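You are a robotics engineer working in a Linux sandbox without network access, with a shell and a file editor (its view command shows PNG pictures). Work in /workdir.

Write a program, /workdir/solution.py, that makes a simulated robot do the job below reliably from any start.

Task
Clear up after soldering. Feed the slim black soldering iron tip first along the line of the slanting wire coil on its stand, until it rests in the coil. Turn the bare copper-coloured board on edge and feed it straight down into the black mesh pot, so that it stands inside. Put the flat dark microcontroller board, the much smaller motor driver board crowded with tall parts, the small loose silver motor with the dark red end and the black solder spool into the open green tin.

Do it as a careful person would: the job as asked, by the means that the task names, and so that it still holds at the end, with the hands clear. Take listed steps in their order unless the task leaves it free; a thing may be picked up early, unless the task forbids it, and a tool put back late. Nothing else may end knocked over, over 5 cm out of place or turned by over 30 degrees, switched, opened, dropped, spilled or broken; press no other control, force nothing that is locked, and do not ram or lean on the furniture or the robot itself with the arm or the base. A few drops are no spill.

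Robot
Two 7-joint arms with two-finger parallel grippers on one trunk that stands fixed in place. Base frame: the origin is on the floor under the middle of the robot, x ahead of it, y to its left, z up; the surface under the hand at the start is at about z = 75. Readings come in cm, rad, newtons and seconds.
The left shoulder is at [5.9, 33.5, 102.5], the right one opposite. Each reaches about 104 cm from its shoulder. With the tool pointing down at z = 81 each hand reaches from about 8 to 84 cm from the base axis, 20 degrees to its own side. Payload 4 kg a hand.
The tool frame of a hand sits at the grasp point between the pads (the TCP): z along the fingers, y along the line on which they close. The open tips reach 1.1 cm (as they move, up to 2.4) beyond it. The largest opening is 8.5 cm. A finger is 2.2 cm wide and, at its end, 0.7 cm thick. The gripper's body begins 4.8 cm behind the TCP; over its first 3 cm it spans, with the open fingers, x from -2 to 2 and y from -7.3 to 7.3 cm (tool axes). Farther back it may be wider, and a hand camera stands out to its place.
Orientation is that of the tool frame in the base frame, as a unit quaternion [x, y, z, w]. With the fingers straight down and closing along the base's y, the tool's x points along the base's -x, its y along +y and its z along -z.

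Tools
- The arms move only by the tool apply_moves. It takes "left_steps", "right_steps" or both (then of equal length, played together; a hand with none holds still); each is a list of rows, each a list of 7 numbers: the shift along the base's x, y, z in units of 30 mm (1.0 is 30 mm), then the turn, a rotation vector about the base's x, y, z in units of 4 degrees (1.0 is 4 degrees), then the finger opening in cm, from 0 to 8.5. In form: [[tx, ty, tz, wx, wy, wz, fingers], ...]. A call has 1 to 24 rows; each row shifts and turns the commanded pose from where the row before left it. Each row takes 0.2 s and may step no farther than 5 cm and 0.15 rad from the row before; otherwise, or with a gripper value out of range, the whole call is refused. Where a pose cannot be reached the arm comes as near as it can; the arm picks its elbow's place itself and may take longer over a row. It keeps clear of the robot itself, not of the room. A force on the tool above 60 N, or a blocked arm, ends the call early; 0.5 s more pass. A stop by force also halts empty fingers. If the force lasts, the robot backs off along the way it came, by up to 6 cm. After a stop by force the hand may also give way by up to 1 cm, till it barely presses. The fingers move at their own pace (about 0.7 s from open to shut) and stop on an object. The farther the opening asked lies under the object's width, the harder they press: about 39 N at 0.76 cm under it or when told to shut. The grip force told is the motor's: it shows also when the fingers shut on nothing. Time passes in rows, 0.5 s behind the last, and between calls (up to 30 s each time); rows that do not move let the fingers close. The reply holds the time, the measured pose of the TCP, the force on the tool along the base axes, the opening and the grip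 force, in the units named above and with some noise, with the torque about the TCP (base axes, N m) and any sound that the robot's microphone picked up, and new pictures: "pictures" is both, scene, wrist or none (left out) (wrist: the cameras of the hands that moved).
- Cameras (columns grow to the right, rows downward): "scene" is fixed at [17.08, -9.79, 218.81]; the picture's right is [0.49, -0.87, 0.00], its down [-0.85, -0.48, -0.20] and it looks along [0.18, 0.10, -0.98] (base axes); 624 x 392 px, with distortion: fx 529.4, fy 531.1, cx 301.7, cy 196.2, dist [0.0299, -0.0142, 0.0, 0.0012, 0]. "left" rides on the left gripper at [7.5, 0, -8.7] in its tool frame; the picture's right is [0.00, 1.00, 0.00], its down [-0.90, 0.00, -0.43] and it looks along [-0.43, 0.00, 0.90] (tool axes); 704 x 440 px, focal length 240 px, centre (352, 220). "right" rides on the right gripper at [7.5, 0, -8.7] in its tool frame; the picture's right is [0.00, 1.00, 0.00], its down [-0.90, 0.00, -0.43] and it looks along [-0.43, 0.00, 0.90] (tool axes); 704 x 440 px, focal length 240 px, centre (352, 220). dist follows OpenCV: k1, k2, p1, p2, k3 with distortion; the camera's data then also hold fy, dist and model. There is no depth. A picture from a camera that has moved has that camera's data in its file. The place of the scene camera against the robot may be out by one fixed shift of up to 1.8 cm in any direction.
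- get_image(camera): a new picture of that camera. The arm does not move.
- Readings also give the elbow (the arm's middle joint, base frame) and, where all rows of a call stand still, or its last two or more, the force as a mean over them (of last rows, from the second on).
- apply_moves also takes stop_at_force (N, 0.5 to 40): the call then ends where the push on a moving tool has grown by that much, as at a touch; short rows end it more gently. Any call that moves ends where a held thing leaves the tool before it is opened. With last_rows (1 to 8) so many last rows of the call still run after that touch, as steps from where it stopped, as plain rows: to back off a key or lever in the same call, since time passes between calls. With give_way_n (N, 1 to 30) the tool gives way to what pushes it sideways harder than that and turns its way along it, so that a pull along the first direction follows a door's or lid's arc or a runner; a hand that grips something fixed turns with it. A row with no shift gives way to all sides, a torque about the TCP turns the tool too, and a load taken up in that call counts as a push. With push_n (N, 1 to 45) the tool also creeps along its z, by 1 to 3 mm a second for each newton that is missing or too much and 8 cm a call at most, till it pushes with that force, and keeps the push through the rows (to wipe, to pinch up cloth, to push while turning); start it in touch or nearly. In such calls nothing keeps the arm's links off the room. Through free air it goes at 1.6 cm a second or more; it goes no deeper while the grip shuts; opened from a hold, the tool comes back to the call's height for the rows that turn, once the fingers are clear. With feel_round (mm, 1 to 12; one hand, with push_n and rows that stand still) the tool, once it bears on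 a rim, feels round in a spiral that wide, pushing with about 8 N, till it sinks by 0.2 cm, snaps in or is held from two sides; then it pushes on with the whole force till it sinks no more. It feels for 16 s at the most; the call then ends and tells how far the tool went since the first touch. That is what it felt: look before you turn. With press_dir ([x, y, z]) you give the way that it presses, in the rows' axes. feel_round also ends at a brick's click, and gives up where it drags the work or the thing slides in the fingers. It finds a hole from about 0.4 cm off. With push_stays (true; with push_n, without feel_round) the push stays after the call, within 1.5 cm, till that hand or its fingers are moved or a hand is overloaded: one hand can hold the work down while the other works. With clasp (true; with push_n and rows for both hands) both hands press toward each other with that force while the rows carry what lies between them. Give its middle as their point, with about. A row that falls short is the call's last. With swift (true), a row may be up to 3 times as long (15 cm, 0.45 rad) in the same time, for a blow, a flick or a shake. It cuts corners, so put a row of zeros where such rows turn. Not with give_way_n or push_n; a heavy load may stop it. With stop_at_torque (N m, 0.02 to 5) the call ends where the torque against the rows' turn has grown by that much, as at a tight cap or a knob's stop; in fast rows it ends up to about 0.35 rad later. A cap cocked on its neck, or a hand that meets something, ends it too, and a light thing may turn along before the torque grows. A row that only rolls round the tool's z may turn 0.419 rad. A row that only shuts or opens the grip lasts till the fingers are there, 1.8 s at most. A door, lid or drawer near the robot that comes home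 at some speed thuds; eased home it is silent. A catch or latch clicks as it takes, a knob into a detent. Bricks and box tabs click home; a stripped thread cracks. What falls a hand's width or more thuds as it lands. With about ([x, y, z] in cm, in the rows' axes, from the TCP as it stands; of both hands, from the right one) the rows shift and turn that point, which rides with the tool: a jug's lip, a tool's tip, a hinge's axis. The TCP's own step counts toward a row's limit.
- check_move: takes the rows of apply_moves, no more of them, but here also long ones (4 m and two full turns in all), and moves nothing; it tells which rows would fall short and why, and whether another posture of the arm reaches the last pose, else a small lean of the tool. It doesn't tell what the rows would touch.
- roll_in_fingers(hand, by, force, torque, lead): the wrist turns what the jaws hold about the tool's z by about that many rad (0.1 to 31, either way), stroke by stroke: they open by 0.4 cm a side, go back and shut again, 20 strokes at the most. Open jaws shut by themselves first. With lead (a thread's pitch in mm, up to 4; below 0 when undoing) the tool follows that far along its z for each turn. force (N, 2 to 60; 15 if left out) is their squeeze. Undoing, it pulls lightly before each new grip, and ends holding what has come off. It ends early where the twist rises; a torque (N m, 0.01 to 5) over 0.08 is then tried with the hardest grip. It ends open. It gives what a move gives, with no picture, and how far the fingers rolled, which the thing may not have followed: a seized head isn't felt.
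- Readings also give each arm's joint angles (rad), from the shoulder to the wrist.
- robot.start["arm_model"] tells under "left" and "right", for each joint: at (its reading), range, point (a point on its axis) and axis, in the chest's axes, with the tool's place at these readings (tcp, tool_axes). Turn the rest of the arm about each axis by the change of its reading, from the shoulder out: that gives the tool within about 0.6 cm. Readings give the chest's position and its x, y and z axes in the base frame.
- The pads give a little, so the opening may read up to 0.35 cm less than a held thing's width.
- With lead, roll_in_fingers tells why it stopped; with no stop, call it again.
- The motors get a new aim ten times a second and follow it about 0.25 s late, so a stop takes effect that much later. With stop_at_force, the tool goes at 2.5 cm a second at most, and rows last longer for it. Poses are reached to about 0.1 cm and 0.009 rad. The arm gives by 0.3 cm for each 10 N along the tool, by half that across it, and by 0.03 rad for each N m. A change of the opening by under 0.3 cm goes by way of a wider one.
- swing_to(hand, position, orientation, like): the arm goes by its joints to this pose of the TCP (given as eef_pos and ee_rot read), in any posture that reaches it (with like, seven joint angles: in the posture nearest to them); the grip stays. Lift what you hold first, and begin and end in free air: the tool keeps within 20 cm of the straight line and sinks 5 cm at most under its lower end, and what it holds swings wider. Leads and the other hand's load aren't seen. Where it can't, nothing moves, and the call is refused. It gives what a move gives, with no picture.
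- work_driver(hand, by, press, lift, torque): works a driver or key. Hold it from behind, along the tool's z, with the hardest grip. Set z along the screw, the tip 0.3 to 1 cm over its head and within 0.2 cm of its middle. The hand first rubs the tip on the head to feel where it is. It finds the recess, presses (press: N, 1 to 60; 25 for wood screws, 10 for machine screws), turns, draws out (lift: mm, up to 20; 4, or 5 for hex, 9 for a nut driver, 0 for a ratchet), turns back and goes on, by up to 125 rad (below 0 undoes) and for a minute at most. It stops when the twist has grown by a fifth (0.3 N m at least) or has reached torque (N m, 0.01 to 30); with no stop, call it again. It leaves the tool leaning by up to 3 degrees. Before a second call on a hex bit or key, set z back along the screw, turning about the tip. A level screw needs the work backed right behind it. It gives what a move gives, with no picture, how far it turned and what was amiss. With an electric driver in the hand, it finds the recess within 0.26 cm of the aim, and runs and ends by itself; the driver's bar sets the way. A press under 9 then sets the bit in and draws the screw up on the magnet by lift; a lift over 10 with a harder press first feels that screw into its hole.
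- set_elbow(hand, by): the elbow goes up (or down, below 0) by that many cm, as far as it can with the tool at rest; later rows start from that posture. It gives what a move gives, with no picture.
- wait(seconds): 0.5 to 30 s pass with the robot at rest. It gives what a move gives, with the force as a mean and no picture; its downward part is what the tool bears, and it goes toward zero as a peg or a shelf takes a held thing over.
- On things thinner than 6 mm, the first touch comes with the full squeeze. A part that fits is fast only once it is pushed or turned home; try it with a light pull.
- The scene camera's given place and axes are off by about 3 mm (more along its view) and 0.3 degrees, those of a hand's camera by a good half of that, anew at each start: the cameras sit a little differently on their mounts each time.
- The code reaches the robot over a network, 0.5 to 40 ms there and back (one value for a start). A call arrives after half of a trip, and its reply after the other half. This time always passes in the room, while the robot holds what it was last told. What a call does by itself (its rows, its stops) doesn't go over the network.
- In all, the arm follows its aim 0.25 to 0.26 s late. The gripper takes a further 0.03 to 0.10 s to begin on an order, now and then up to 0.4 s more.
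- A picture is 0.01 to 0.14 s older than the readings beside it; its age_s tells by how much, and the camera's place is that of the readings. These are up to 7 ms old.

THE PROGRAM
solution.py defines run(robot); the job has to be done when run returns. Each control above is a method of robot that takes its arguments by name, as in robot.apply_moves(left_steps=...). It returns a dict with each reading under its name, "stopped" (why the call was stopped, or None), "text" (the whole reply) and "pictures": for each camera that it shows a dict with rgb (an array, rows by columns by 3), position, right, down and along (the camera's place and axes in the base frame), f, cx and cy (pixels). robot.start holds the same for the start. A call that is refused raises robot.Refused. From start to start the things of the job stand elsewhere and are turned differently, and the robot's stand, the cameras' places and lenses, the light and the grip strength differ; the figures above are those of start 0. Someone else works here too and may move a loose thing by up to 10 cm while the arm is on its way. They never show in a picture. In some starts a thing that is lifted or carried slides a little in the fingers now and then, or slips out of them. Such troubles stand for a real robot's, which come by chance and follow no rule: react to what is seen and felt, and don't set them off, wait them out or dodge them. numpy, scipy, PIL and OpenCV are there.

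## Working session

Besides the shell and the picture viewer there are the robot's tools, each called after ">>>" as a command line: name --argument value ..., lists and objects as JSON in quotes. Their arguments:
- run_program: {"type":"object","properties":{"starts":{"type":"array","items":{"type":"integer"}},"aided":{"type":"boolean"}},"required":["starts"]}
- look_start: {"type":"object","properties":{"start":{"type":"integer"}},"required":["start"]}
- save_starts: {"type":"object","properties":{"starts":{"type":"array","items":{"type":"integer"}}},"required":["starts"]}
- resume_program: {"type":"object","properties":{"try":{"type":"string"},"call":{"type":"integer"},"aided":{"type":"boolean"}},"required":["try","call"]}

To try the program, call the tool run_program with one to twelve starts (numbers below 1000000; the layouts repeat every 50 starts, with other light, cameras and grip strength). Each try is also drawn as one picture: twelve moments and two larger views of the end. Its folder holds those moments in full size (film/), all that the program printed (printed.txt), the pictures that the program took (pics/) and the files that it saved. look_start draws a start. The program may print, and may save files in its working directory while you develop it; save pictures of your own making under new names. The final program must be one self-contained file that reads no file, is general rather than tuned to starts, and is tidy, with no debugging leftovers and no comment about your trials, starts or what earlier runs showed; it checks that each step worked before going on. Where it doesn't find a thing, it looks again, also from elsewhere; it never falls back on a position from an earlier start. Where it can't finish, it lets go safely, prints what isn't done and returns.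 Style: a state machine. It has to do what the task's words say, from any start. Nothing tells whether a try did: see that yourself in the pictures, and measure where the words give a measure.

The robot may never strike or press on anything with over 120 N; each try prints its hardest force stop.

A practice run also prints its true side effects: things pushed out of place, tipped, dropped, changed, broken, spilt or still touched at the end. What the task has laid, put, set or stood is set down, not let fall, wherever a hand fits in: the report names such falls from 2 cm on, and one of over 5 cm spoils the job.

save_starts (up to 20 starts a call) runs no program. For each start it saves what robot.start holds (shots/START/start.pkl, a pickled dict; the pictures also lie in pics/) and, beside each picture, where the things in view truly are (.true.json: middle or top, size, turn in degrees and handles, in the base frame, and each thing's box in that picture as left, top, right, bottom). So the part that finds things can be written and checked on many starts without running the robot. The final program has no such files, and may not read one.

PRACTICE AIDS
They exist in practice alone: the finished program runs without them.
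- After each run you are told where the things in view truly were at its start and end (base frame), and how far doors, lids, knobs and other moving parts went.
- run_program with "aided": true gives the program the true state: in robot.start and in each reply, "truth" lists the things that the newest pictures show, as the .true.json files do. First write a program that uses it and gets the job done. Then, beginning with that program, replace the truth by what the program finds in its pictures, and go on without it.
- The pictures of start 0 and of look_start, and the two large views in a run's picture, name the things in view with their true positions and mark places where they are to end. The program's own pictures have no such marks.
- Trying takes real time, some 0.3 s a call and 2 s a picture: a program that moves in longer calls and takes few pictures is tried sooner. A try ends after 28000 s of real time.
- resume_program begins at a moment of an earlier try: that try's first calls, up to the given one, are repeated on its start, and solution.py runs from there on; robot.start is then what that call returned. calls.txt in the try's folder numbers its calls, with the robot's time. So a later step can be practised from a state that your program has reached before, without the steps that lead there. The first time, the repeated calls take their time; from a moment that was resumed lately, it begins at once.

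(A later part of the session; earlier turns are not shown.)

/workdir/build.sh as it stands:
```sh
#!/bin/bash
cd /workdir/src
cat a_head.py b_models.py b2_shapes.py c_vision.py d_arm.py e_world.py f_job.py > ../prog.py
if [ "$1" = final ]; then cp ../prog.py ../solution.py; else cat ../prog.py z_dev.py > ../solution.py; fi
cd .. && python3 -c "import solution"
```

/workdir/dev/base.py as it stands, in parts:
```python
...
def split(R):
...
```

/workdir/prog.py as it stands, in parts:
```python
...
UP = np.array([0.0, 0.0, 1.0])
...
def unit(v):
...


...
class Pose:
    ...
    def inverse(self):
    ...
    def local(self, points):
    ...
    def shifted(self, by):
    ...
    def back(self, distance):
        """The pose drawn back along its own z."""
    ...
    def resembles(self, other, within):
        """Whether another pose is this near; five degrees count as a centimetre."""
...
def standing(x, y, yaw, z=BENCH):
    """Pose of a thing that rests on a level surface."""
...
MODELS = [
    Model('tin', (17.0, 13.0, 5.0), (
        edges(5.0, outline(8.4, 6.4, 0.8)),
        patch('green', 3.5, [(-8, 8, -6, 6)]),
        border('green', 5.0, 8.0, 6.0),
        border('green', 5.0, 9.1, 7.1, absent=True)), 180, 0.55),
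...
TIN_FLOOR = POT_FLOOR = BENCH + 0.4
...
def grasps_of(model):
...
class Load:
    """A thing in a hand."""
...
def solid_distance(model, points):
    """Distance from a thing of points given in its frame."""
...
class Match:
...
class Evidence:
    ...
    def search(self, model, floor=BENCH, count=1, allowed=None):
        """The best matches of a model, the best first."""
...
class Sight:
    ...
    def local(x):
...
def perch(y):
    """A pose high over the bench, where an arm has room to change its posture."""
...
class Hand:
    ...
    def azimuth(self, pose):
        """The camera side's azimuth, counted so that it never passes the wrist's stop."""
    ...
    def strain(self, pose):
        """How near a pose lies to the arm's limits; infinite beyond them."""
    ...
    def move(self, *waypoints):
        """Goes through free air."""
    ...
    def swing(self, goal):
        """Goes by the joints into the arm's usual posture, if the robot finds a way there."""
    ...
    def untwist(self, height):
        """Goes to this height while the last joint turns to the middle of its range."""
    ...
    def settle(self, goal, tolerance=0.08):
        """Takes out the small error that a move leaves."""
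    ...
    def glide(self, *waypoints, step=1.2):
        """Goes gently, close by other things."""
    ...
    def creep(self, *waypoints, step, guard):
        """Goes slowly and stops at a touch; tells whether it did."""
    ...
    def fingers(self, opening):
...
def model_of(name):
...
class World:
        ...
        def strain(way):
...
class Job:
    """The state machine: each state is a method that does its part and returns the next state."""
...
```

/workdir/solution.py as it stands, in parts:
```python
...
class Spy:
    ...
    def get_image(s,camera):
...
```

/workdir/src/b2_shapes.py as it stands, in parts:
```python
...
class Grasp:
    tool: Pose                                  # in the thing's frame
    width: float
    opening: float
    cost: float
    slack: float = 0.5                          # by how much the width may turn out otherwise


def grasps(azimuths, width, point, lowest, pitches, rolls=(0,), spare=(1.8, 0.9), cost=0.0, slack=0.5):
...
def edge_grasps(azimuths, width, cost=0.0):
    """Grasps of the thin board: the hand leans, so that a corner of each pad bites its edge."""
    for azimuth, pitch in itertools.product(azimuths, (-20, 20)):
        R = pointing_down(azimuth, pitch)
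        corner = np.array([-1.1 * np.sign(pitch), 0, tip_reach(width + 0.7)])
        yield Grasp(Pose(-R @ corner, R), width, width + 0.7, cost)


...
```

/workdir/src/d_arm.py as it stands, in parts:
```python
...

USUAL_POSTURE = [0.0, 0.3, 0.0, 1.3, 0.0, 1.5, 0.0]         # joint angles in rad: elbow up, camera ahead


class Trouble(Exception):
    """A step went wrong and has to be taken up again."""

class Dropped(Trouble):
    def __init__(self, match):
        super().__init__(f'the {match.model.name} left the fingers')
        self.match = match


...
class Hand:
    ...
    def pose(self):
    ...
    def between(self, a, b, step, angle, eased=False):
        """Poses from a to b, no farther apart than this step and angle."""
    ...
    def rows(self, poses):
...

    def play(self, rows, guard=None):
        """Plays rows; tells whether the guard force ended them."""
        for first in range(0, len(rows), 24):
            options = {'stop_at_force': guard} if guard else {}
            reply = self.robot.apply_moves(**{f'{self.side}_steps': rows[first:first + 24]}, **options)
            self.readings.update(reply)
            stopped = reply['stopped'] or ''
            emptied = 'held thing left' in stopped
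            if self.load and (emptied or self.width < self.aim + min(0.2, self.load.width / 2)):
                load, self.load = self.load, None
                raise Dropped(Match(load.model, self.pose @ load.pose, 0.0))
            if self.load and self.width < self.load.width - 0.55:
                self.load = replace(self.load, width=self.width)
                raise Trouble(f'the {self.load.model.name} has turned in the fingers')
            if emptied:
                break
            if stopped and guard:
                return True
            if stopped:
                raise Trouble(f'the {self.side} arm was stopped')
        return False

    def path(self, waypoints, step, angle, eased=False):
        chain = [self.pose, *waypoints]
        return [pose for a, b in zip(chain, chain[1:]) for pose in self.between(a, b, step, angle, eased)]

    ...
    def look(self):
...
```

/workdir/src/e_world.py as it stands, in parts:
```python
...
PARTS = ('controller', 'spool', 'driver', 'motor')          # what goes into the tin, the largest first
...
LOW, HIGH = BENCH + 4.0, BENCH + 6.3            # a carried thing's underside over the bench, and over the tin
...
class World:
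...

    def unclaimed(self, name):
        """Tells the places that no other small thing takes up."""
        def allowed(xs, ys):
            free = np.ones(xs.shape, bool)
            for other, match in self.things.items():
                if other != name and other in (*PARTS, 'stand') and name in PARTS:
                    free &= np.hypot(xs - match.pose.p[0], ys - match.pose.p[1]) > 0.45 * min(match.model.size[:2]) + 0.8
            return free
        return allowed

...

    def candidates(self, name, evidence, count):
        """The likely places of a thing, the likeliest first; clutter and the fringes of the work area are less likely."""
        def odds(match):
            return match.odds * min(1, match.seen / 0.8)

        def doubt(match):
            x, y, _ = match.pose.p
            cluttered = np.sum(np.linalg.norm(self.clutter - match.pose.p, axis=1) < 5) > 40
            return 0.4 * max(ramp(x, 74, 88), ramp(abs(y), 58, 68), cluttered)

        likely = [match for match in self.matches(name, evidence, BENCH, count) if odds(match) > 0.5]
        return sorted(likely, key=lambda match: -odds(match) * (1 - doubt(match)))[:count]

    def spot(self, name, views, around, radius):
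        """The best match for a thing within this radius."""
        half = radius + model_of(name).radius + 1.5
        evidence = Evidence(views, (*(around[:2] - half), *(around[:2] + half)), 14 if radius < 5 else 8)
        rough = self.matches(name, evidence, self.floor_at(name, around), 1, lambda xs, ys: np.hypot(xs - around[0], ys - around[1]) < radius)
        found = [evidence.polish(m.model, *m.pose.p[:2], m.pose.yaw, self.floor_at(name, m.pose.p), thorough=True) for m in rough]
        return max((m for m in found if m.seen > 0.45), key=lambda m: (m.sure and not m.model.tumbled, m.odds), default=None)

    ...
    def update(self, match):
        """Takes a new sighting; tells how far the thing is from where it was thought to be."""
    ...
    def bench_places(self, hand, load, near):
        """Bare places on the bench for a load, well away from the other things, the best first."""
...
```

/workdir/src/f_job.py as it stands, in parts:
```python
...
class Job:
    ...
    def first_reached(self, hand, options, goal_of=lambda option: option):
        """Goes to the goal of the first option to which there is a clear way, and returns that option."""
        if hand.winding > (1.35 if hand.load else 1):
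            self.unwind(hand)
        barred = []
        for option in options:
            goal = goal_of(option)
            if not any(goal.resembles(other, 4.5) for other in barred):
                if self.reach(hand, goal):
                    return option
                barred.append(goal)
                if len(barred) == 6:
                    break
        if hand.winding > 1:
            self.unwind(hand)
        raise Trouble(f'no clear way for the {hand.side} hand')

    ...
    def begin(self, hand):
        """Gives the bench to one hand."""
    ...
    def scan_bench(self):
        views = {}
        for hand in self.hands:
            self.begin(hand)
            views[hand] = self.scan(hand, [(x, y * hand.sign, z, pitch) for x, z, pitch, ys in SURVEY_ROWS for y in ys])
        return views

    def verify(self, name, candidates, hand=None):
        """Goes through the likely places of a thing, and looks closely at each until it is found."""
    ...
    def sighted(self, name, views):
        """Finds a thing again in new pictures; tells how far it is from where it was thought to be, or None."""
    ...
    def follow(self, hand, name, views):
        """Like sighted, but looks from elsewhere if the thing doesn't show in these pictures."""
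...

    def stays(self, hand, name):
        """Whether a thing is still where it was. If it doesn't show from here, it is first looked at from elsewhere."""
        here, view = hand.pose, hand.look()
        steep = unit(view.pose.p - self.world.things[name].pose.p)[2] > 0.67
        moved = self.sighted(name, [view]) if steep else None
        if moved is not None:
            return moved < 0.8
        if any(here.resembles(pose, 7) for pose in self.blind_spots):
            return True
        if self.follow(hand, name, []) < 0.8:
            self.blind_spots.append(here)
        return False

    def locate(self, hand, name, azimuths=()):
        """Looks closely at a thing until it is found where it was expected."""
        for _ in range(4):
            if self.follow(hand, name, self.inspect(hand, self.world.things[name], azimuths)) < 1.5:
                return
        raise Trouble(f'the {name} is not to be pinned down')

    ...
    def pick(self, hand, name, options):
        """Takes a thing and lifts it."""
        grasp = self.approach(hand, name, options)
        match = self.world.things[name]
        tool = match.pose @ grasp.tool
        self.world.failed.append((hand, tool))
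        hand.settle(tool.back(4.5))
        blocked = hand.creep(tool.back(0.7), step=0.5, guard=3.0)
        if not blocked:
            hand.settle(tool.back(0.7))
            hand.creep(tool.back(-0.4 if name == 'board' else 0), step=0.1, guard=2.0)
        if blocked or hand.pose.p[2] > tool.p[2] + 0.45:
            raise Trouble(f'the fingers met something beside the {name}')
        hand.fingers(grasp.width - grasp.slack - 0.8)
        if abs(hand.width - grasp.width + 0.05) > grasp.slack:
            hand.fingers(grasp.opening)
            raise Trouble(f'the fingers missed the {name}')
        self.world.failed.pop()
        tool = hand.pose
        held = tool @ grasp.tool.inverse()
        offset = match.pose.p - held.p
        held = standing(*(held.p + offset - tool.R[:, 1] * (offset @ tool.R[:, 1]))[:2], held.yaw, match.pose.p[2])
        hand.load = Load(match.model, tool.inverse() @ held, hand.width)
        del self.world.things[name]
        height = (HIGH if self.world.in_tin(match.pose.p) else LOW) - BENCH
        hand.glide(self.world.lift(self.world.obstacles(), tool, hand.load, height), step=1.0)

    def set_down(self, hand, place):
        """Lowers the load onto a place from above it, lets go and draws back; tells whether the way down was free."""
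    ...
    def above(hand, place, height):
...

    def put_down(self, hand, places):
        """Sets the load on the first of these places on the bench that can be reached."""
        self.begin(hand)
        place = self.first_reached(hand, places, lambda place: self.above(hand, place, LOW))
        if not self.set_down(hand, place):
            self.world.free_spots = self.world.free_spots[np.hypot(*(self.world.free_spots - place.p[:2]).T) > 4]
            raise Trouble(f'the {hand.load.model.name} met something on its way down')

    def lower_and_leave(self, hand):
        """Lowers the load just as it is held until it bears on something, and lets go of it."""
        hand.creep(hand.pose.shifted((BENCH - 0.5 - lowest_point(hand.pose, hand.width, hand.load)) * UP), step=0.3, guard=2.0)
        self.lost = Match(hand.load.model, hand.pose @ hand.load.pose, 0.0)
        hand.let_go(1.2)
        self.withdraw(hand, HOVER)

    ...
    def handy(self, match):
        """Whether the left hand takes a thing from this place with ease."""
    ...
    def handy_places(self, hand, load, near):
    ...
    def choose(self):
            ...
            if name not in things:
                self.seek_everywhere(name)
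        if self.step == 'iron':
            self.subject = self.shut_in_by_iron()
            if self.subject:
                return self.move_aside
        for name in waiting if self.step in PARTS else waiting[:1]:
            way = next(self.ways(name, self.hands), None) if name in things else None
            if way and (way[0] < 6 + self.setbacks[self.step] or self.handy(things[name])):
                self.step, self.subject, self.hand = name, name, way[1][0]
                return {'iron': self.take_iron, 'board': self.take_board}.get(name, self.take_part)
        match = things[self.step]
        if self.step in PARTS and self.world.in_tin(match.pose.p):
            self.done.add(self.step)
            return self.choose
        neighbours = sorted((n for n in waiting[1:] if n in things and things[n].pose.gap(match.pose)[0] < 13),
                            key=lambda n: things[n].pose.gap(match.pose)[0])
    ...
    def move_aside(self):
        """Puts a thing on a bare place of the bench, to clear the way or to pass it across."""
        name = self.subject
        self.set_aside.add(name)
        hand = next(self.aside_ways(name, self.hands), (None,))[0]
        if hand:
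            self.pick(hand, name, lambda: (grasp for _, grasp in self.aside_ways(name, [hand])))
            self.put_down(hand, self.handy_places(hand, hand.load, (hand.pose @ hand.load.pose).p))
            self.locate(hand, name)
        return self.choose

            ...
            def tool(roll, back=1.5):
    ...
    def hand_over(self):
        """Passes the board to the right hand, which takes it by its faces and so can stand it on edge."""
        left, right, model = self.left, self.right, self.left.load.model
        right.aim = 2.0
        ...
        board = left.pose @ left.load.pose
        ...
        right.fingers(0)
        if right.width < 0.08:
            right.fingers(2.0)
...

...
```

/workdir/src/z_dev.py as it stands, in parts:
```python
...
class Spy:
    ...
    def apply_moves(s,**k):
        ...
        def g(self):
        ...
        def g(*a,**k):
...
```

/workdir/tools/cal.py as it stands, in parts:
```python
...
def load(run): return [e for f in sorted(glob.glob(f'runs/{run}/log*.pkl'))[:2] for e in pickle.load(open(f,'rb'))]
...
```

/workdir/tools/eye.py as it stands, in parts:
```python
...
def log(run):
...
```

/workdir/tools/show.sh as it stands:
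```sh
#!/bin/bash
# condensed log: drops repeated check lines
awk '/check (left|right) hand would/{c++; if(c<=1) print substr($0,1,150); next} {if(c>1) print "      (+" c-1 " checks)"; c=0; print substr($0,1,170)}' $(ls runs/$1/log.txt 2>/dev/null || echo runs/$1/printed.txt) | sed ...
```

```bash
cd /workdir; cat > /tmp/e1.py <<'EOF'
from tools.ed import *
sub('d_arm.py','''class Dropped(Trouble):''','''class NoWay(Trouble):
    """A hand can't get to where it is needed."""


class Dropped(Trouble):''')
between('d_arm.py','    def play(self, rows, guard=None):','    def path(self','''    def send(self, rows, **options):
        """One call of the robot; tells why it was stopped, if it was."""
        self.readings.update(self.robot.apply_moves(**{f'{self.side}_steps': rows}, **options))
        return self.readings['stopped'] or ''

    def play(self, rows, guard=None):
        """Plays rows; tells whether the guard force ended them."""
        for first in range(0, len(rows), 24):
            stopped = self.send(rows[first:first + 24], **({'stop_at_force': guard} if guard else {}))
            emptied = 'held thing left' in stopped
            if self.load and (emptied or self.width < max(self.load.width - 0.55, SHUT)):
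                raise self.fate_of_load()
            if emptied:
                break
            if stopped and guard:
                return True
            if stopped:
                raise Trouble(f'the {self.side} arm was stopped')
        return False

    def fate_of_load(self):
        """Shuts the fingers to feel whether a load that has slipped is still between them."""
        load, self.aim = self.load, 0.0
        self.send(self.rows([self.pose] * 3))
        if self.width < SHUT:
            self.load = None
            return Dropped(Match(load.model, self.pose @ load.pose, 0.0))
        self.load = replace(load, width=self.width)
        return Trouble(f'the {load.model.name} has turned in the fingers')

''')
sub('d_arm.py','''USUAL_POSTURE = [0.0, 0.3, 0.0, 1.3, 0.0, 1.5, 0.0]         # joint angles in rad: elbow up, camera ahead
''','''USUAL_POSTURE = [0.0, 0.3, 0.0, 1.3, 0.0, 1.5, 0.0]         # joint angles in rad: elbow up, camera ahead
SHUT = 0.08                                     # fingers that stand closer than this hold nothing
''')
sub('f_job.py','''        if right.width < 0.08:''','''        if right.width < SHUT:''')
sub('f_job.py','''        raise Trouble(f'no clear way for the {hand.side} hand')''','''        raise NoWay(f'no clear way for the {hand.side} hand')''')
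sub('f_job.py','''        hand.load = Load(match.model, tool.inverse() @ held, hand.width)
''','''        hand.load, hand.aim = Load(match.model, tool.inverse() @ held, hand.width), 0.0
''')
sub('f_job.py','''        for hand in self.hands:
            if hand.load and hand.load.width < 1:
                return self.feed_board
            if hand.load:
                self.put_down(hand, self.world.bench_places(hand, hand.load, hand.pose.p))
''','''        if self.right.load and self.right.load.model.name == 'board' and self.right.load.width < 0.3:
            return self.feed_board
        for hand in self.hands:
            if hand.load:
                with contextlib.suppress(NoWay):
                    self.go_above(hand, self.world.bench_places(hand, hand.load, hand.pose.p))
                self.lower_and_leave(hand)
''')
between('f_job.py','    def put_down(self, hand, places):','    def lower_and_leave','''    def go_above(self, hand, places):
        """Brings the load over the first of these places on the bench that can be reached, and returns that place."""
        self.begin(hand)
        return self.first_reached(hand, places, lambda place: self.above(hand, place, LOW))

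''')
sub('f_job.py','''            self.put_down(hand, self.handy_places(hand, hand.load, (hand.pose @ hand.load.pose).p))
            self.locate(hand, name)
''','''            place = self.go_above(hand, self.handy_places(hand, hand.load, (hand.pose @ hand.load.pose).p))
            if not self.set_down(hand, place):
                self.world.free_spots = self.world.free_spots[np.hypot(*(self.world.free_spots - place.p[:2]).T) > 4]
                raise Trouble(f'the {name} met something on its way down')
            self.locate(hand, name)
''')
# B
between('e_world.py','    def unclaimed(self, name):','    def candidates(','''    def unclaimed(self, name, xs, ys):
        """Tells the places at which no other thing stands that could be taken for a part."""
        points = np.column_stack([np.ravel(xs), np.ravel(ys), np.full(np.size(xs), TIN_FLOOR)])
        free = np.ones(len(points), bool)
        for other, match in self.things.items():
            if other != name and other in (*PARTS, 'stand', 'pot') and name in PARTS:
                free &= solid_distance(match.model, match.pose.local(points)) > 0.6
        return free.reshape(np.shape(xs))

    def plausible(self, match):
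        """Whether a match has its place to itself; a tumbled thing counts only where the bench was bare."""
        littered = match.model.tumbled and np.sum(np.hypot(*(self.litter - match.pose.p[:2]).T) < 2.5) >= 40
        return not littered and self.unclaimed(match.model.name, *match.pose.p[:2])

    def matches(self, name, evidence, floor, count, within=lambda xs, ys: True):
        """Matches for a thing in each of the resting positions that it may have."""
        for model in MODELS:
            if model.name == name and (name in self.fallen or not model.tumbled):
                yield from filter(self.plausible, evidence.search(model, floor, count, lambda *xy: self.unclaimed(name, *xy) & within(*xy)))

''')
sub('e_world.py','''        return max((m for m in found if m.seen > 0.45), key=lambda m: (m.sure and not m.model.tumbled, m.odds), default=None)''',
'''        found = [match for match in found if match.seen > 0.45 and self.plausible(match)]
        return max(found, key=lambda match: (match.sure and not match.model.tumbled, match.odds), default=None)''')
# C
between('f_job.py','    def stays(self, hand, name):','    def locate(','''    def stays(self, hand, name):
        """Whether a thing is still where it was. If that isn't plain from here, it is first looked at from elsewhere."""
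        here, view, known = hand.pose, hand.look(), self.world.things[name]
        moved = self.sighted(name, [view]) if unit(view.pose.p - known.pose.p)[2] > 0.67 else None
        if moved is not None and not 0.8 < moved < 2.0:
            return moved <= 0.8
        self.world.things[name] = known
        if any(here.resembles(pose, 7) for pose in self.blind_spots):
            return True
        if self.follow(hand, name, []) < 0.8:
            self.blind_spots.append(here)
        return False

''')
EOF
python3 -c "exec(open('/tmp/e1.py').read())" && ./build.sh && grep -n "put_down" src/*.py tools/*.py | head; tools/show.sh 040_start112 | sed -n '/place_part driver/,/no clear/p' | head -60
```

```text
[320] place_part driver/driver t=453.0 cpu=113
   [322] HELD driver off [-0.42  0.14  0.72] 8.8 w 3.05 z 79.8
   [322] 456.6 left stopped in row 6 (left hand): the held thing left the tool;  p[57.39, 7.88, 82.23] F[0.3, -0.2, -0.1] w3.05
driver: the driver left the fingers
[322] recover driver/driver t=456.6 cpu=115
[323] find_lost driver/driver t=458.3 cpu=115
   [338] spot r3 v2 driver#6 0.21 seen 0.99 [ 57.73 -11.83  75.  ] 116 err [ 18.03 -53.63] -104.7
   [346] spot r3 v2 driver#6 0.22 seen 0.99 [34.14 -2.35 75.  ] -99 err [3.24 2.95] 5.7
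   [352] spot r3 v2 driver#11 0.20 seen 0.99 [36.29 14.53 75.  ] 1 err [5.29 4.23] 0.5
   [360] spot r3 v2 driver#11 0.44 seen 0.99 [ 57.17 -11.48  75.  ] -72 err [ 17.57 -53.18] -0.1
[360] take_part driver/driver t=511.0 cpu=132
   TRUTH motor driver board [39.6, 41.7, 104.1] -> [30.9, 55.8, 1.4] -107.0 0
   SOUND 0.0], [0.0, 0.0, 1.0]] heard: thud, thud, thud
   [365] spot r2.5 v1 driver#6 0.51 seen 0.97 [ 57.44 -11.63  75.  ] 81 err [ 26.54 -67.43] -171.6
   [368] spot r2.5 v1 driver#11 0.47 seen 0.97 [ 57.45 -11.09  75.  ] 14 err [ 26.55 -66.89] -0.1
   [371] spot r2.5 v1 driver#11 0.50 seen 0.97 [ 57.25 -11.42  75.  ] 11 err [ 26.35 -67.22] 0.5
   [374] spot r2.5 v1 driver#11 0.44 seen 0.97 [ 57.23 -10.84  75.  ] 15 err [ 26.33 -66.64] 0.4
   [381] fingers left 0.90 w2.99 g38.6 F[-0.4, -1.0, 0.8] p[ 57.28 -10.54  77.7 ] z[-0.   -0.21 -0.98] az-91
   [382] HELD driver off [-81.16  27.24  63.43] -0.0 w 2.99 z 79.0
[382] place_part driver/driver t=558.3 cpu=147
driver: no clear way for the left hand
```

```bash
cd /workdir; cat > tools/bgrip.py <<'EOF'
import glob,re,sys
for d in sorted(sum((glob.glob(p) for p in sys.argv[1:]),[])):
    try: L=open(d+'/log.txt').read().split('\n')
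    except: continue
    sub=''
    for i,l in enumerate(L):
        m=re.match(r'\[(\d+)\] (\w+) (\w+)/(\w+)',l)
        if m: st,sub=m[2],m[4]
        m=re.match(r'\s+\[(\d+)\] fingers (\w+) (3\.70|5\.30) w(\S+) g(\S+) F(\[.*?\]) p(\[.*?\]) z(\[.*?\]) az(\S+)',l)
        if m and sub=='board':
            stop=[x for x in L[i-4:i] if 'force on the tool' in x]
            s=re.search(r'p\[.*?, .*?, (.*?)\] F(\[.*?\])',stop[-1]).groups() if stop else None
            err=[re.search(r'err (.*)',x)[1] for x in L[i-8:i] if 'spot' in x and 'err' in x]
            print(d[5:],m[2][0],'MISS' if float(m[4])<4.5 else 'ok  ',m[4],m[6],m[7],m[9],s,err[-1:] )
EOF
python3 -m tools.bgrip 'runs/03[6-9]_start*' 'runs/040*' | cut -c1-190
```

```text
036_start56 l ok   4.95 [-0.7, 0.8, 2.9] [ 44.06 -22.33  77.38] 18 ('77.21', '[-0.1, -0.2, 0.6]') ['[-0.06 -0.07] 0.2']
036_start59 r ok   4.95 [0.8, -0.3, 2.6] [ 52.1  -37.08  77.39] -60 ('77.22', '[-0.4, -0.2, 0.6]') ['[-0.02  0.11] 0.2']
036_start59 l ok   5.0 [0.1, -0.5, 2.9] [ 54.42 -30.36  77.37] -30 ('77.21', '[-0.1, 0.4, 0.8]') ['[ 0.03 -0.08] 0.1']
036_start64 r ok   4.96 [-0.2, -0.8, 3.2] [ 63.5  -16.3   77.38] 57 ('77.21', '[-0.3, 0.6, -0.7]') ['[-0.08 -0.01] -0.6']
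036_start64 l ok   4.96 [-1.7, 0.0, 2.4] [ 58.04 -14.63  77.38] -89 ('77.21', '[0.6, 0.7, 0.5]') ['[-0.05 -0.1 ] 0.6']
036_start65 l ok   4.96 [-1.3, -0.3, 3.2] [ 51.51 -11.73  77.36] -92 ('77.19', '[0.2, -0.5, 0.1]') ['[-0.02 -0.09] 0.0']
036_start66 l ok   4.92 [-0.5, -0.1, 3.3] [ 39.51 -13.63  77.39] -103 ('77.2', '[-0.2, 0.0, 1.1]') ['[-0.03  0.02] 0.1']
036_start67 r ok   4.92 [-0.6, 1.2, 3.8] [ 60.   -13.18  77.37] 45 ('77.2', '[-0.1, -0.7, 1.4]') ['[-0.05 -0.01] -0.2']
036_start67 l ok   4.88 [-0.4, -0.2, 3.3] [ 51.89 -22.51  77.39] -90 ('77.22', '[-0.1, -0.6, 0.9]') ['[-0.05 -0.09] 0.1']
036_start67 l ok   6.61 [-1.0, 0.1, 3.9] [53.95 -7.3  77.03] 17 ('76.8', '[-0.7, -0.1, 0.7]') ['[-0.24 -0.03] -0.5']
036_start67 l ok   4.93 [-0.2, -0.2, 1.9] [ 51.96 -22.6   77.39] -120 ('77.23', '[-0.1, 0.6, 1.5]') ['[ 0.02 -0.02] 0.1']
037_start68 r ok   4.98 [0.2, 0.0, 2.8] [ 67.55 -17.45  77.37] 38 ('77.2', '[0.5, 0.1, 0.0]') ['[0.07 0.04] -0.1']
037_start68 l ok   4.96 [-0.3, 0.2, 1.9] [ 64.41 -22.08  77.38] -30 ('77.21', '[0.3, -0.2, 0.7]') ['[ 0.08 -0.02] -0.1']
037_start69 r ok   4.97 [-0.9, -0.8, 3.7] [ 51.66 -39.22  77.36] 63 ('77.19', '[-0.5, -0.1, -0.3]') ['[-0.   -0.04] -0.5']
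037_start69 r MISS 3.61 [-0.9, 0.7, 6.8] [ 52.   -40.76  77.52] 63 ('77.21', '[-1.1, 0.2, 0.8]') ['[0.11 0.54] 0.5']
037_start69 r ok   4.9 [-0.8, -0.1, 4.3] [ 50.84 -48.15  77.38] -117 ('77.23', '[-1.0, -0.6, 1.2]') ['[-0.03 -0.15] -0.1']
037_start69 l ok   4.97 [0.7, 2.0, 3.6] [ 50.36 -14.4   77.37] -60 ('77.19', '[-0.2, 0.3, -0.1]') ['[-0.03 -0.06] -0.0']
037_start71 l ok   4.95 [2.2, 0.3, 3.1] [ 49.19 -29.4   77.37] -81 ('77.22', '[0.3, -0.5, 0.2]') ['[0.04 0.04] -0.3']
037_start73 l ok   4.94 [-1.0, 1.4, 2.9] [ 44.7  -17.54  77.36] -27 ('77.22', '[0.2, -0.1, -0.4]') ['[-0.01  0.01] 0.5']
037_start74 r ok   4.96 [0.7, 0.5, 2.6] [ 61.78 -14.71  77.37] -42 ('77.21', '[0.3, 0.0, -0.3]') ['[ 0.02 -0.03] 0.0']
037_start74 l ok   4.95 [-0.1, 0.6, 3.6] [52.3  -8.16 77.37] -30 ('77.22', '[0.1, 0.1, 0.4]') ['[ 0.02 -0.03] 0.2']
037_start75 r ok   4.95 [0.8, -2.2, 3.5] [ 40.76 -34.34  77.38] 36 ('77.21', '[-0.6, 0.3, 0.6]') ['[0.02 0.01] 0.6']
037_start75 l ok   4.95 [-0.5, 1.0, 1.9] [ 41.77 -30.3   77.38] -121 ('77.18', '[-0.8, -0.3, 1.1]') ['[-0.05  0.04] 0.4']
038_start76 l ok   4.94 [0.1, 0.2, 3.1] [ 47.59 -17.75  77.37] -121 ('77.21', '[-0.9, 0.3, 0.3]') ['[ 0.   -0.05] 0.3']
038_start77 l ok   4.98 [0.4, 0.2, 2.3] [ 53.62 -14.69  77.39] -16 ('77.18', '[0.5, 0.7, 1.3]') ['[ 0.09 -0.01] 0.2']
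038_start78 l ok   4.96 [-0.1, -0.1, 3.4] [ 42.74 -18.42  77.38] -133 ('77.18', '[-1.3, 0.4, 0.1]') ['[-0.06  0.  ] 0.5']
038_start79 r ok   4.96 [-1.6, 0.4, 1.9] [ 56.98 -19.57  77.37] 38 ('77.19', '[0.1, 0.1, 0.9]') ['[-0.07  0.01] 0.1']
038_start79 l ok   4.96 [0.0, 0.3, 2.2] [ 56.1  -20.32  77.39] -90 ('77.21', '[-0.3, 0.8, 0.1]') ['[ 0.11 -0.01] 0.0']
038_start81 l ok   4.92 [-1.0, 0.0, 2.0] [ 44.39 -37.09  77.37] -67 ('77.19', '[-0.5, 0.3, -0.1]') ['[ 0.03 -0.02] -0.0']
038_start81 r ok   4.9 [-0.4, 0.9, 2.5] [ 48.64 -37.17  77.37] 84 ('77.22', '[-0.7, 0.2, 0.9]') ['[-0.14 -0.06] 0.0']
038_start81 l ok   4.96 [0.1, -0.2, 2.3] [ 48.09 -30.29  77.38] -90 ('77.22', '[-0.4, 0.6, 0.5]') ['[ 0.07 -0.09] -0.2']
038_start81 l ok   4.97 [0.9, 0.4, 2.4] [ 46.98 -34.62  77.36] -67 ('77.22', '[0.1, 0.0, 0.7]') ['[-0.04  0.02] 0.3']
038_start83 r ok   4.96 [-0.2, -0.9, 3.7] [ 50.74 -37.22  77.36] -103 ('77.21', '[-0.5, 0.5, -0.3]') ['[0.04 0.01] -0.3']
038_start83 l ok   4.95 [0.2, 0.9, 2.4] [ 50.17 -30.38  77.38] -90 ('77.2', '[0.3, 0.1, -0.2]') ['[-0.05  0.01] -0.0']
038_start85 l ok   4.96 [-1.0, 0.4, 3.6] [ 46.63 -16.93  77.34] -103 ('77.2', '[0.2, -1.3, 0.8]') ['[ 0.02 -0.03] -0.3']
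038_start85 l ok   4.95 [-1.3, 1.0, 3.2] [ 46.05 -19.88  77.37] -118 ('77.2', '[0.1, 0.5, 1.8]') ['[-0.02 -0.1 ] -0.4']
038_start86 r ok   4.97 [-0.4, -0.5, 1.8] [ 51.97 -38.83  77.37] -97 ('77.21', '[0.7, -0.3, -0.1]') ['[-0.02 -0.11] 0.2']
038_start86 l ok   4.94 [-1.3, -1.1, 3.1] [ 54.16 -30.24  77.38] -60 ('77.21', '[-0.2, -0.6, 0.9]') ['[ 0.04 -0.01] -0.1']
038_start88 l ok   4.97 [0.2, 0.4, 2.8] [ 52.16 -23.71  77.35] -36 ('77.21', '[-0.2, -1.0, -0.2]') ['[0.06 0.05] 0.1']
038_start89 l ok   4.97 [-0.5, -0.5, 2.6] [ 53.44 -27.77  77.37] -66 ('77.2', '[0.5, -0.3, 1.6]') ['[-0.   -0.04] 0.4']
039_start100 l ok   6.57 [0.2, 0.7, 4.4] [50.51 -6.84 77.05] 9 ('76.82', '[-0.1, 0.5, 0.2]') ['[-0.    0.09] -0.2']
039_start100 l ok   4.99 [0.2, 0.0, 2.9] [46.09 -4.3  77.37] -90 ('77.22', '[0.3, 0.3, -0.4]') ['[0.   0.06] -0.0']
039_start101 l ok   4.92 [-1.1, 0.3, 3.2] [ 55.47 -17.83  77.38] -121 ('77.21', '[0.2, -0.8, 0.3]') ['[0.03 0.02] -0.3']
039_start102 l MISS 4.03 [0.4, 0.8, 2.3] [ 52.99 -24.25  77.61] -18 ('77.21', '[-0.1, 0.6, 0.6]') ['[-0.02 -0.03] 0.4']
039_start102 l ok   4.95 [-0.2, 1.2, 2.4] [ 52.55 -25.49  77.38] -18 ('77.23', '[-0.1, -0.6, 1.3]') ['[-0.01  0.  ] -0.4']
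039_start103 r ok   4.9 [-1.3, -0.2, 2.9] [ 60.82 -15.04  77.37] 61 ('77.21', '[0.1, 0.3, -0.1]') ['[-0.07 -0.  ] 0.5']
039_start103 l MISS 3.7 [-1.2, 0.1, 1.6] [ 60.5  -15.98  77.64] 1 ('77.23', '[0.8, 0.0, 0.0]') ['[-0.07  0.01] 0.0']
039_start103 l ok   4.94 [-0.5, -0.5, 3.4] [ 60.7  -15.29  77.37] 1 ('77.21', '[-0.4, 0.8, 1.1]') ['[-0.07 -0.04] 0.1']
039_start103 l ok   4.92 [0.1, 0.4, 3.9] [ 51.75 -18.65  77.38] -2 ('77.22', '[-0.1, -0.2, -0.1]') ['[-0.01 -0.01] 0.6']
039_start103 l ok   4.94 [0.4, -0.1, 3.6] [ 51.92 -21.56  77.39] -59 ('77.22', '[0.8, 0.7, 1.9]') ['[-0.03  0.04] 0.3']
039_start104 l ok   4.96 [-0.6, 0.4, 2.5] [ 49.47 -18.21  77.39] 11 ('77.22', '[-0.5, -0.4, -0.2]') ['[-0.03  0.  ] -0.1']
039_start105 l ok   4.95 [0.3, 0.4, 3.1] [ 43.55 -37.56  77.36] -88 ('77.2', '[-0.6, 0.9, -0.6]') ['[ 0.03 -0.05] 0.2']
039_start106 l ok   4.93 [0.1, 0.4, 2.7] [ 43.99 -22.25  77.39] 18 ('77.24', '[0.8, -0.7, 0.8]') ['[-0.04 -0.02] -0.0']
039_start106 l ok   4.95 [0.0, 0.5, 2.4] [ 44.15 -22.77  77.37] 18 ('77.19', '[-0.5, -0.3, 1.1]') ['[ 0.01 -0.02] 0.0']
039_start107 l ok   4.89 [0.0, 0.0, 2.3] [ 55.62 -18.18  77.38] 7 ('77.21', '[0.2, -0.1, 0.6]') ['[-0.01  0.  ] -0.3']
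039_start107 l ok   4.98 [0.2, 0.1, 2.3] [ 58.77 -12.68  77.38] -77 ('77.19', '[-0.5, 0.6, 0.1]') ['[-0.06 -0.02] 0.2']
039_start108 l ok   4.97 [-1.1, -0.2, 2.4] [ 44.74 -33.75  77.39] -78 ('77.21', '[0.0, 0.7, 1.0]') ['[-0.    0.02] 0.6']
039_start109 r ok   4.96 [-0.4, 0.6, 3.4] [ 52.23 -37.19  77.38] -60 ('77.21', '[-0.7, 0.1, 0.4]') ['[ 0.03 -0.04] 0.3']
039_start109 l ok   4.96 [0.6, 0.4, 2.8] [ 54.32 -30.06  77.39] -31 ('77.22', '[0.9, 0.2, 0.4]') ['[0.07 0.03] -0.6']
040_start110 l ok   4.93 [0.6, 0.4, 2.7] [ 44.44 -20.96  77.4 ] -100 ('77.23', '[-0.2, -0.1, 0.3]') ['[-0.01  0.  ] -0.1']
040_start111 r ok   4.96 [-0.9, 0.1, 4.0] [ 66.79 -30.33  77.38] 28 ('77.23', '[-0.1, 0.0, 1.0]') ['[-0.02 -0.03] 0.5']
040_start111 l ok   4.98 [-0.1, 0.9, 2.7] [56.38 -7.89 77.37] -1 ('77.21', '[0.5, -0.3, 1.0]') ['[0.01 0.02] -0.8']
040_start112 l MISS 3.75 [-0.5, -0.6, 1.7] [ 55.23 -30.35  77.66] -68 ('77.2', '[0.6, -0.7, 0.3]') ['[0.02 0.04] 0.8']
040_start112 l ok   4.96 [1.9, -0.1, 3.0] [ 54.63 -30.79  77.36] -69 ('77.21', '[-0.7, 0.7, -0.1]') ['[0.06 0.06] 0.0']
040_start112 l ok   4.94 [1.3, 0.4, 3.5] [ 42.57 -19.76  77.38] -90 ('77.19', '[0.2, -0.1, 0.9]') ['[0.09 0.03] 0.8']
040_start113 l ok   4.96 [-0.7, 1.4, 2.9] [ 51.66 -21.25  77.38] -117 ('77.19', '[0.4, -0.2, 0.5]') ['[ 0.03 -0.03] -0.3']
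040_start114 r ok   4.91 [-1.6, 0.4, 3.0] [ 63.59 -16.28  77.39] 58 ('77.2', '[-0.5, -0.3, 0.9]') ['[0.04 0.06] -0.6']
040_start114 l ok   4.97 [-0.2, 0.3, 2.1] [ 61.57 -13.46  77.36] 22 ('77.22', '[-0.6, 0.8, 0.2]') ['[-0.06 -0.02] -0.4']
040_start114 l MISS 3.77 [-0.1, -0.6, 3.7] [ 57.72 -11.18  77.64] -27 ('77.36', '[-0.3, -0.5, 1.6]') ['[0.56 0.75] 0.2']
040_start114 l ok   4.99 [-1.0, 0.0, 1.9] [ 53.91 -15.25  77.38] -26 ('77.2', '[-0.4, 0.0, 0.3]') ['[-0.09  0.01] -0.2']
040_start115 l ok   4.97 [-0.1, -0.2, 4.6] [ 51.58 -11.51  77.36] -92 ('77.2', '[0.2, 0.4, 0.8]') ['[-0.    0.04] -0.3']
040_start116 l ok   4.97 [-1.0, 0.3, 4.2] [ 39.47 -13.58  77.38] -103 ('77.21', '[-0.3, 0.8, 0.9]') ['[-0.   -0.02] 0.2']
040_start117 r MISS 3.71 [0.3, 0.8, 1.3] [ 60.   -13.38  77.65] 45 ('77.22', '[0.7, 0.3, 0.1]') ['[-0.07 -0.01] -0.0']
040_start117 r MISS 3.74 [-1.0, -0.2, 1.3] [ 60.88 -13.89  77.62] 46 ('77.22', '[0.5, 0.2, -0.4]') ['[-0.02 -0.07] -0.2']
040_start117 r ok   4.91 [0.3, -2.0, 4.2] [ 60.49 -13.47  77.37] 46 ('77.22', '[0.5, -0.7, -0.7]') ['[-0.05  0.03] 0.1']
040_start117 l ok   4.9 [-0.5, 0.4, 3.4] [ 51.84 -20.38  77.38] -120 ('77.21', '[0.3, 0.3, -0.1]') ['[ 0.07 -0.06] 0.3']
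040_start117 l ok   4.95 [-0.1, 0.7, 2.9] [ 53.52 -21.12  77.37] -117 ('77.21', '[0.2, 0.5, 0.3]') ['[ 0.09 -0.04] 0.1']
040_start117 r ok   4.95 [0.3, 0.5, 3.7] [ 55.71 -22.62  77.38] 50 ('77.2', '[0.5, -0.2, 0.9]') ['[-0.05 -0.01] -0.2']
040_start117 l ok   4.95 [1.7, 0.2, 3.3] [ 51.96 -22.41  77.39] -120 ('77.22', '[0.0, 0.1, 0.8]') ['[ 0.09 -0.04] 0.0']
040_start120 r ok   6.57 [-1.2, 0.6, 4.5] [ 65.61 -42.09  77.07] -55 ('76.8', '[0.8, -0.9, 0.1]') ['[ 0.04 -0.05] 0.1']
040_start120 l ok   4.95 [0.3, -0.3, 2.9] [ 56.17 -30.25  77.37] -60 ('77.21', '[-0.1, -0.5, 0.9]') ['[-0.05  0.01] 0.2']
040_start155 l ok   4.96 [-0.3, -0.7, 1.9] [ 43.5  -37.5   77.37] -88 ('77.2', '[-0.2, -0.8, 1.4]') ['[-0.02  0.01] 0.4']
```

```bash
cd /workdir; mkdir -p dev; cp prog.py dev/prog_041pre.py; cat > dev/exp_grip.py <<'EOF'

import builtins
def run(robot):
    out=open('log.txt','w')
    P=lambda *a: builtins.print(*a,file=out,flush=True)
    job=Job(robot); rng=np.random.default_rng(1)
    def truth(rep):
        return next((x for x in rep.get('truth') or [] if x['name']=='copper perfboard' and 'centre' in x),None)
    t=truth(robot.start)
    for h in job.hands:
        h.aim=0.3; h.untwist(110); h.swing(perch(h.home.p[1])); h.move(h.home)
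    if t is None: t=truth(robot.get_image(camera='scene'))
    hand=job.right
    stats={}
    def board(t): return standing(*t['centre'][:2],t['yaw'])
    B=board(t)
    gs=[g for g in grasps_of(model_of('board')) if g.width<6]
    g=min(gs,key=lambda g: hand.strain(B@g.tool)+abs(hand.azimuth(B@g.tool))/200)
    hand.aim=g.opening
    tool=B@g.tool
    hand.move(Pose(np.array([*tool.p[:2],105]),tool.R)); hand.move(tool.back(6))
    home=B
    for k in range(N):
        v=VARIANTS[k%len(VARIANTS)]
        try:
            E=standing(*rng.normal(0,0.06,2),rng.normal(0,0.5),0)
            tool=B@E@g.tool
            hand.aim=g.opening
            hand.settle(tool.back(0.7))
            hand.creep(tool.back(-0.4),step=0.1,guard=2.0)
            z0=hand.pose.p[2]
            hand.aim=g.width-1.3
            rows=hand.rows([hand.pose]*3)
            if v=='plain': hand.send(rows)
            elif v.startswith('push'): hand.send(rows,push_n=float(v[4:]))
            elif v.startswith('pre'):
                hand.aim=g.opening; hand.send(hand.rows([hand.pose]*3),push_n=float(v[3:])); hand.send(rows,push_n=float(v[3:]))
            elif v.startswith('deep'):
                hand.aim=g.opening; hand.send(hand.rows([hand.pose.shifted(-float(v[4:])*UP)]*2)); hand.send(rows)
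            r=hand.readings; w=hand.width
            ok=abs(w-4.95)<0.4
            P(v,'ok' if ok else 'MISS',round(z0,2),hand.pose.p[2],w,r['right_contact_force'],r['right_grip_force'],r['stopped'])
            stats.setdefault(v,[0,0]); stats[v][0]+=1; stats[v][1]+=not ok
            held=hand.pose@g.tool.inverse()
            hand.fingers(g.opening+0.3)
            hand.glide(tool.back(1.0))
            if not ok or k%10==9:
                hand.glide(tool.back(5))
                t=truth(robot.get_image(camera='right'))
                if t: B=board(t)
                hand.move((B@g.tool).back(1.0))
            else:
                off=held.p-B.p; y=tool.R[:,1]
                B=standing(*(B.p+y*(off@y))[:2],held.yaw)
        except Trouble as e: P('trouble',e)
    builtins.print(stats)
EOF
(cat prog.py; echo "N=120; VARIANTS=['plain','push6','pre6','deep0.15']"; cat dev/exp_grip.py) > solution.py; python3 -c "import solution"
```

```text
(no output)
```

>>> run_program --starts '[112,102]' --aided true

```text
start 112: the program ran to its end; ended at 1156 s after 853 calls; force stops 0; side effects: none; picture: runs/041_start112/film.png
truly, at the start (base frame, cm): cordless soldering iron middle [38.8, -13.8, 75.6], turned -90.0 degrees; iron stand coil top [57.0, -11.0, 76.2], turned -90.0 degrees; copper perfboard middle [54.9, -30.1, 75.1], turned 21.0 degrees; pen pot top [55.8, -46.9, 75.4], turned 176.0 degrees; microcontroller board middle [38.3, 1.9, 75.7], turned 156.0 degrees; battery tin top [44.5, 18.0, 75.4], turned -138.0 degrees; motor driver board middle [59.2, 6.0, 76.4], turned 160.0 degrees; small brushed motor middle [51.4, 48.0, 76.2], turned 162.0 degrees; solder spool middle [52.8, 34.0, 76.7], turned -154.0 degrees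; battery tin middle [44.5, 18.0, 77.5], turned -138.0 degrees; iron stand middle [57.0, -13.0, 78.2], turned -90.0 degrees; data cable middle [67.6, -21.2, 75.3]; pen pot middle [55.8, -46.9, 79.9], turned 176.0 degrees; clockwise propeller middle [84.1, 28.4, 98.0], turned -90.0 degrees; anticlockwise propeller middle [63.9, 53.5, 98.0], turned -90.0 degrees; front right motor middle [84.1, 28.4, 94.8], turned to -0.0 degrees (shut 0.0, open 360.0)
truly, at the end (base frame, cm): cordless soldering iron middle [38.8, -13.8, 75.6], turned -90.0 degrees; iron stand coil top [57.0, -11.0, 76.2], turned -90.0 degrees; copper perfboard middle [57.4, -28.6, 75.1], turned 5.0 degrees; pen pot top [55.8, -46.9, 75.4], turned 176.0 degrees; microcontroller board middle [38.3, 1.9, 75.7], turned 156.0 degrees; battery tin top [44.5, 18.0, 75.4], turned -138.0 degrees; motor driver board middle [59.2, 6.0, 76.4], turned 160.0 degrees; small brushed motor middle [51.4, 48.0, 76.2], turned 162.0 degrees; solder spool middle [52.8, 34.0, 76.7], turned -154.0 degrees; data cable middle [67.6, -21.6, 75.3]; iron stand middle [57.0, -13.0, 78.2], turned -90.0 degrees; pen pot middle [55.8, -46.9, 79.9], turned 176.0 degrees; usb plug middle [72.3, -16.2, 75.4], turned 17.0 degrees; bench brush middle [70.0, -51.0, 76.4], turned -80.0 degrees; battery pack middle [85.0, -29.5, 76.4], turned -26.0 degrees; anticlockwise propeller middle [63.9, 53.5, 98.0], turned -90.0 degrees
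truly, parts that move: front right motor turns from 0 (shut) to 360 (open) degrees: -0 at the start, -0 to -0 on the way, -0 at the end; front left motor turns from 0 (shut) to 360 (open) degrees: 0 at the start, 0 to 0 on the way, 0 at the end
{'plain': [30, 3], 'push6': [30, 6], 'pre6': [30, 2], 'deep0.15': [30, 2]}

start 102: the program ran to its end; ended at 1168 s after 839 calls; force stops 0; side effects: none; picture: runs/041_start102/film.png
truly, at the start (base frame, cm): cordless soldering iron middle [38.8, -8.8, 75.6], turned -90.0 degrees; iron stand coil top [57.0, -6.0, 76.2], turned -90.0 degrees; copper perfboard middle [52.7, -24.1, 75.1], turned -108.0 degrees; pen pot top [39.1, -47.6, 75.4], turned 168.0 degrees; microcontroller board middle [46.4, -0.7, 75.7], turned -123.0 degrees; battery tin top [46.8, 22.3, 75.4], turned 130.0 degrees; motor driver board middle [56.8, 3.8, 76.4], turned 168.0 degrees; small brushed motor middle [40.3, 49.3, 76.2], turned -19.0 degrees; solder spool middle [53.5, 52.3, 76.7], turned -167.0 degrees; iron stand middle [57.0, -8.0, 78.2], turned -90.0 degrees; data cable middle [67.6, -16.2, 75.3]; battery tin middle [46.8, 22.3, 77.5], turned 130.0 degrees; usb plug middle [72.3, -11.2, 75.4], turned 17.0 degrees; round data plug middle [74.2, 8.2, 77.1], turned -14.0 degrees; transmitter power switch middle [74.6, 13.9, 81.0], slid to 0.0 (shut 0.0, open 0.8); pen pot middle [39.1, -47.6, 79.9], turned 168.0 degrees
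truly, at the end (base frame, cm): cordless soldering iron middle [38.8, -8.8, 75.6], turned -90.0 degrees; iron stand coil top [57.0, -6.0, 76.2], turned -90.0 degrees; copper perfboard middle [55.8, -21.9, 75.1], turned -110.0 degrees; microcontroller board middle [46.4, -0.7, 75.7], turned -123.0 degrees; battery tin top [46.8, 22.3, 75.4], turned 130.0 degrees; motor driver board middle [56.8, 3.8, 76.4], turned 168.0 degrees; small brushed motor middle [40.3, 49.3, 76.2], turned -19.0 degrees; solder spool middle [53.5, 52.3, 76.7], turned -167.0 degrees; data cable middle [67.6, -16.2, 75.3]; iron stand middle [57.0, -8.0, 78.2], turned -90.0 degrees; usb plug middle [72.3, -11.2, 75.4], turned 17.0 degrees; bench brush middle [70.0, -46.0, 76.4], turned -80.0 degrees; battery pack middle [85.0, -24.5, 76.4], turned -26.0 degrees; anticlockwise propeller middle [63.9, 58.5, 98.0], turned -90.0 degrees; pen pot middle [39.1, -47.6, 79.9], turned 168.0 degrees; front left motor middle [63.9, 58.5, 94.8], turned to 0.0 degrees (shut 0.0, open 360.0)
truly, parts that move: transmitter power switch slides from 0 (shut) to 8 (open) mm: 0 at the start, 0 to 0 on the way, 0 at the end; front left motor turns from 0 (shut) to 360 (open) degrees: 0 at the start, 0 to 0 on the way, 0 at the end
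{'plain': [30, 1], 'push6': [30, 1], 'pre6': [30, 0], 'deep0.15': [30, 0]}
```

```bash
cd /workdir; head -16 runs/041_start112/log.txt; grep -h MISS runs/041_*/log.txt; grep -c trouble runs/041_*/log.txt
```

```text
plain ok 77.2 77.38 4.96 [0.5, -0.4, 3.8] 38.9 None
push6 ok 77.22 77.36 4.95 [-0.7, 0.3, 4.1] 38.7 None
pre6 ok 77.24 77.37 4.97 [-0.9, 0.9, 5.6] 38.4 None
deep0.15 ok 77.23 77.37 4.96 [0.5, 0.7, 6.9] 38.5 None
plain ok 77.2 77.37 4.94 [0.0, 0.0, 3.8] 38.7 None
push6 ok 77.23 77.39 4.95 [-0.9, -0.3, 5.8] 38.6 None
pre6 ok 77.22 77.39 4.98 [-1.2, 1.1, 6.3] 39.0 None
deep0.15 ok 77.22 77.36 4.95 [-0.2, 0.7, 6.6] 38.5 None
plain ok 77.24 77.37 4.97 [1.0, 0.2, 4.2] 39.0 None
push6 ok 77.2 77.37 4.97 [-1.8, -0.3, 5.6] 39.1 None
pre6 ok 77.22 77.36 4.97 [-1.9, -0.2, 6.5] 38.9 None
deep0.15 ok 77.23 77.36 4.96 [-0.6, 1.5, 5.8] 38.3 None
plain ok 77.22 77.37 4.93 [0.8, -0.2, 4.0] 39.1 None
push6 MISS 77.24 77.64 3.73 [-0.1, 0.1, 2.0] 0.5 stopped in row 3 (right hand): the held thing left the tool; the commanded pose is now the measured one
pre6 ok 77.21 77.38 4.98 [-2.6, -0.1, 7.2] 37.2 None
deep0.15 ok 77.22 77.38 4.93 [-1.1, 0.3, 5.5] 38.9 None
plain MISS 77.23 77.6 3.85 [-0.3, -1.5, 7.0] 3.7 None
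push6 MISS 77.22 77.58 3.85 [-0.4, -1.7, 7.5] 6.1 None
push6 MISS 77.24 77.64 3.73 [-0.1, 0.1, 2.0] 0.5 stopped in row 3 (right hand): the held thing left the tool; the commanded pose is now the measured one
push6 MISS 77.22 77.59 3.74 [0.2, -0.7, 7.5] 2.2 None
plain MISS 77.25 77.63 3.7 [-0.6, -0.6, 1.0] 0.6 stopped in row 3 (right hand): the held thing left the tool; the commanded pose is now the measured one
push6 MISS 77.23 77.66 3.71 [0.0, 0.2, 1.3] 0.3 stopped in row 2 (right hand): the held thing left the tool; the commanded pose is now the measured one
pre6 MISS 77.44 77.58 3.83 [-0.2, 1.0, 6.8] 3.5 None
deep0.15 MISS 77.61 77.84 3.8 [1.8, 1.0, 4.9] 1.8 None
plain MISS 77.65 77.9 3.76 [1.7, 0.7, 3.8] 1.0 None
push6 MISS 77.63 77.87 3.8 [1.3, -0.3, 6.5] 1.2 None
pre6 MISS 77.64 77.88 3.75 [3.5, 1.5, 6.9] 2.5 None
deep0.15 MISS 77.63 77.87 3.76 [2.8, 1.0, 5.7] 2.5 None
plain MISS 77.45 77.66 3.74 [-0.4, 0.4, 1.4] 0.1 stopped in row 3 (right hand): the held thing left the tool; the commanded pose is now the measured one
push6 MISS 77.25 77.57 3.8 [1.8, 0.8, 8.8] 4.7 None
push6 MISS 77.21 77.6 3.77 [2.8, 1.4, 8.5] 2.2 None
runs/041_start102/log.txt:0
runs/041_start112/log.txt:0
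```

```bash
cd /workdir; cat > /tmp/e2.py <<'EOF'
from tools.ed import *
sub('b2_shapes.py','''    slack: float = 0.5                          # by how much the width may turn out otherwise
''','''    slack: float = 0.5                          # by how much the width may turn out otherwise
    press: float = 0.0                          # how far the hand goes on once the fingers touch the bench
''')
sub('b2_shapes.py','''    """Grasps of the thin board: the hand leans, so that a corner of each pad bites its edge."""''',
'''    """Grasps of the thin board: the hand leans and bears on the bench, so that a corner of each pad bites its edge."""''')
sub('b2_shapes.py','''width, width + 0.7, cost)''','''width, width + 0.7, cost, press=0.2)''')
sub('f_job.py','''            hand.creep(tool.back(-0.4 if name == 'board' else 0), step=0.1, guard=2.0)
''','''            hand.creep(tool.back(-2 * grasp.press), step=0.1, guard=2.0)
''')
sub('f_job.py','''        hand.fingers(grasp.width - grasp.slack - 0.8)
''','''        if grasp.press:
            hand.glide(hand.pose.shifted(-grasp.press * UP))
        hand.fingers(grasp.width - grasp.slack - 0.8)
''')
sub('f_job.py','''(way[0] < 6 + self.setbacks[self.step] or self.handy(things[name]))''','''(way[0] < 6 + self.setbacks[self.step] or name in self.set_aside or self.handy(things[name]))''')
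EOF
python3 -c "exec(open('/tmp/e2.py').read())" && ./build.sh
```

```text
(no output)
```

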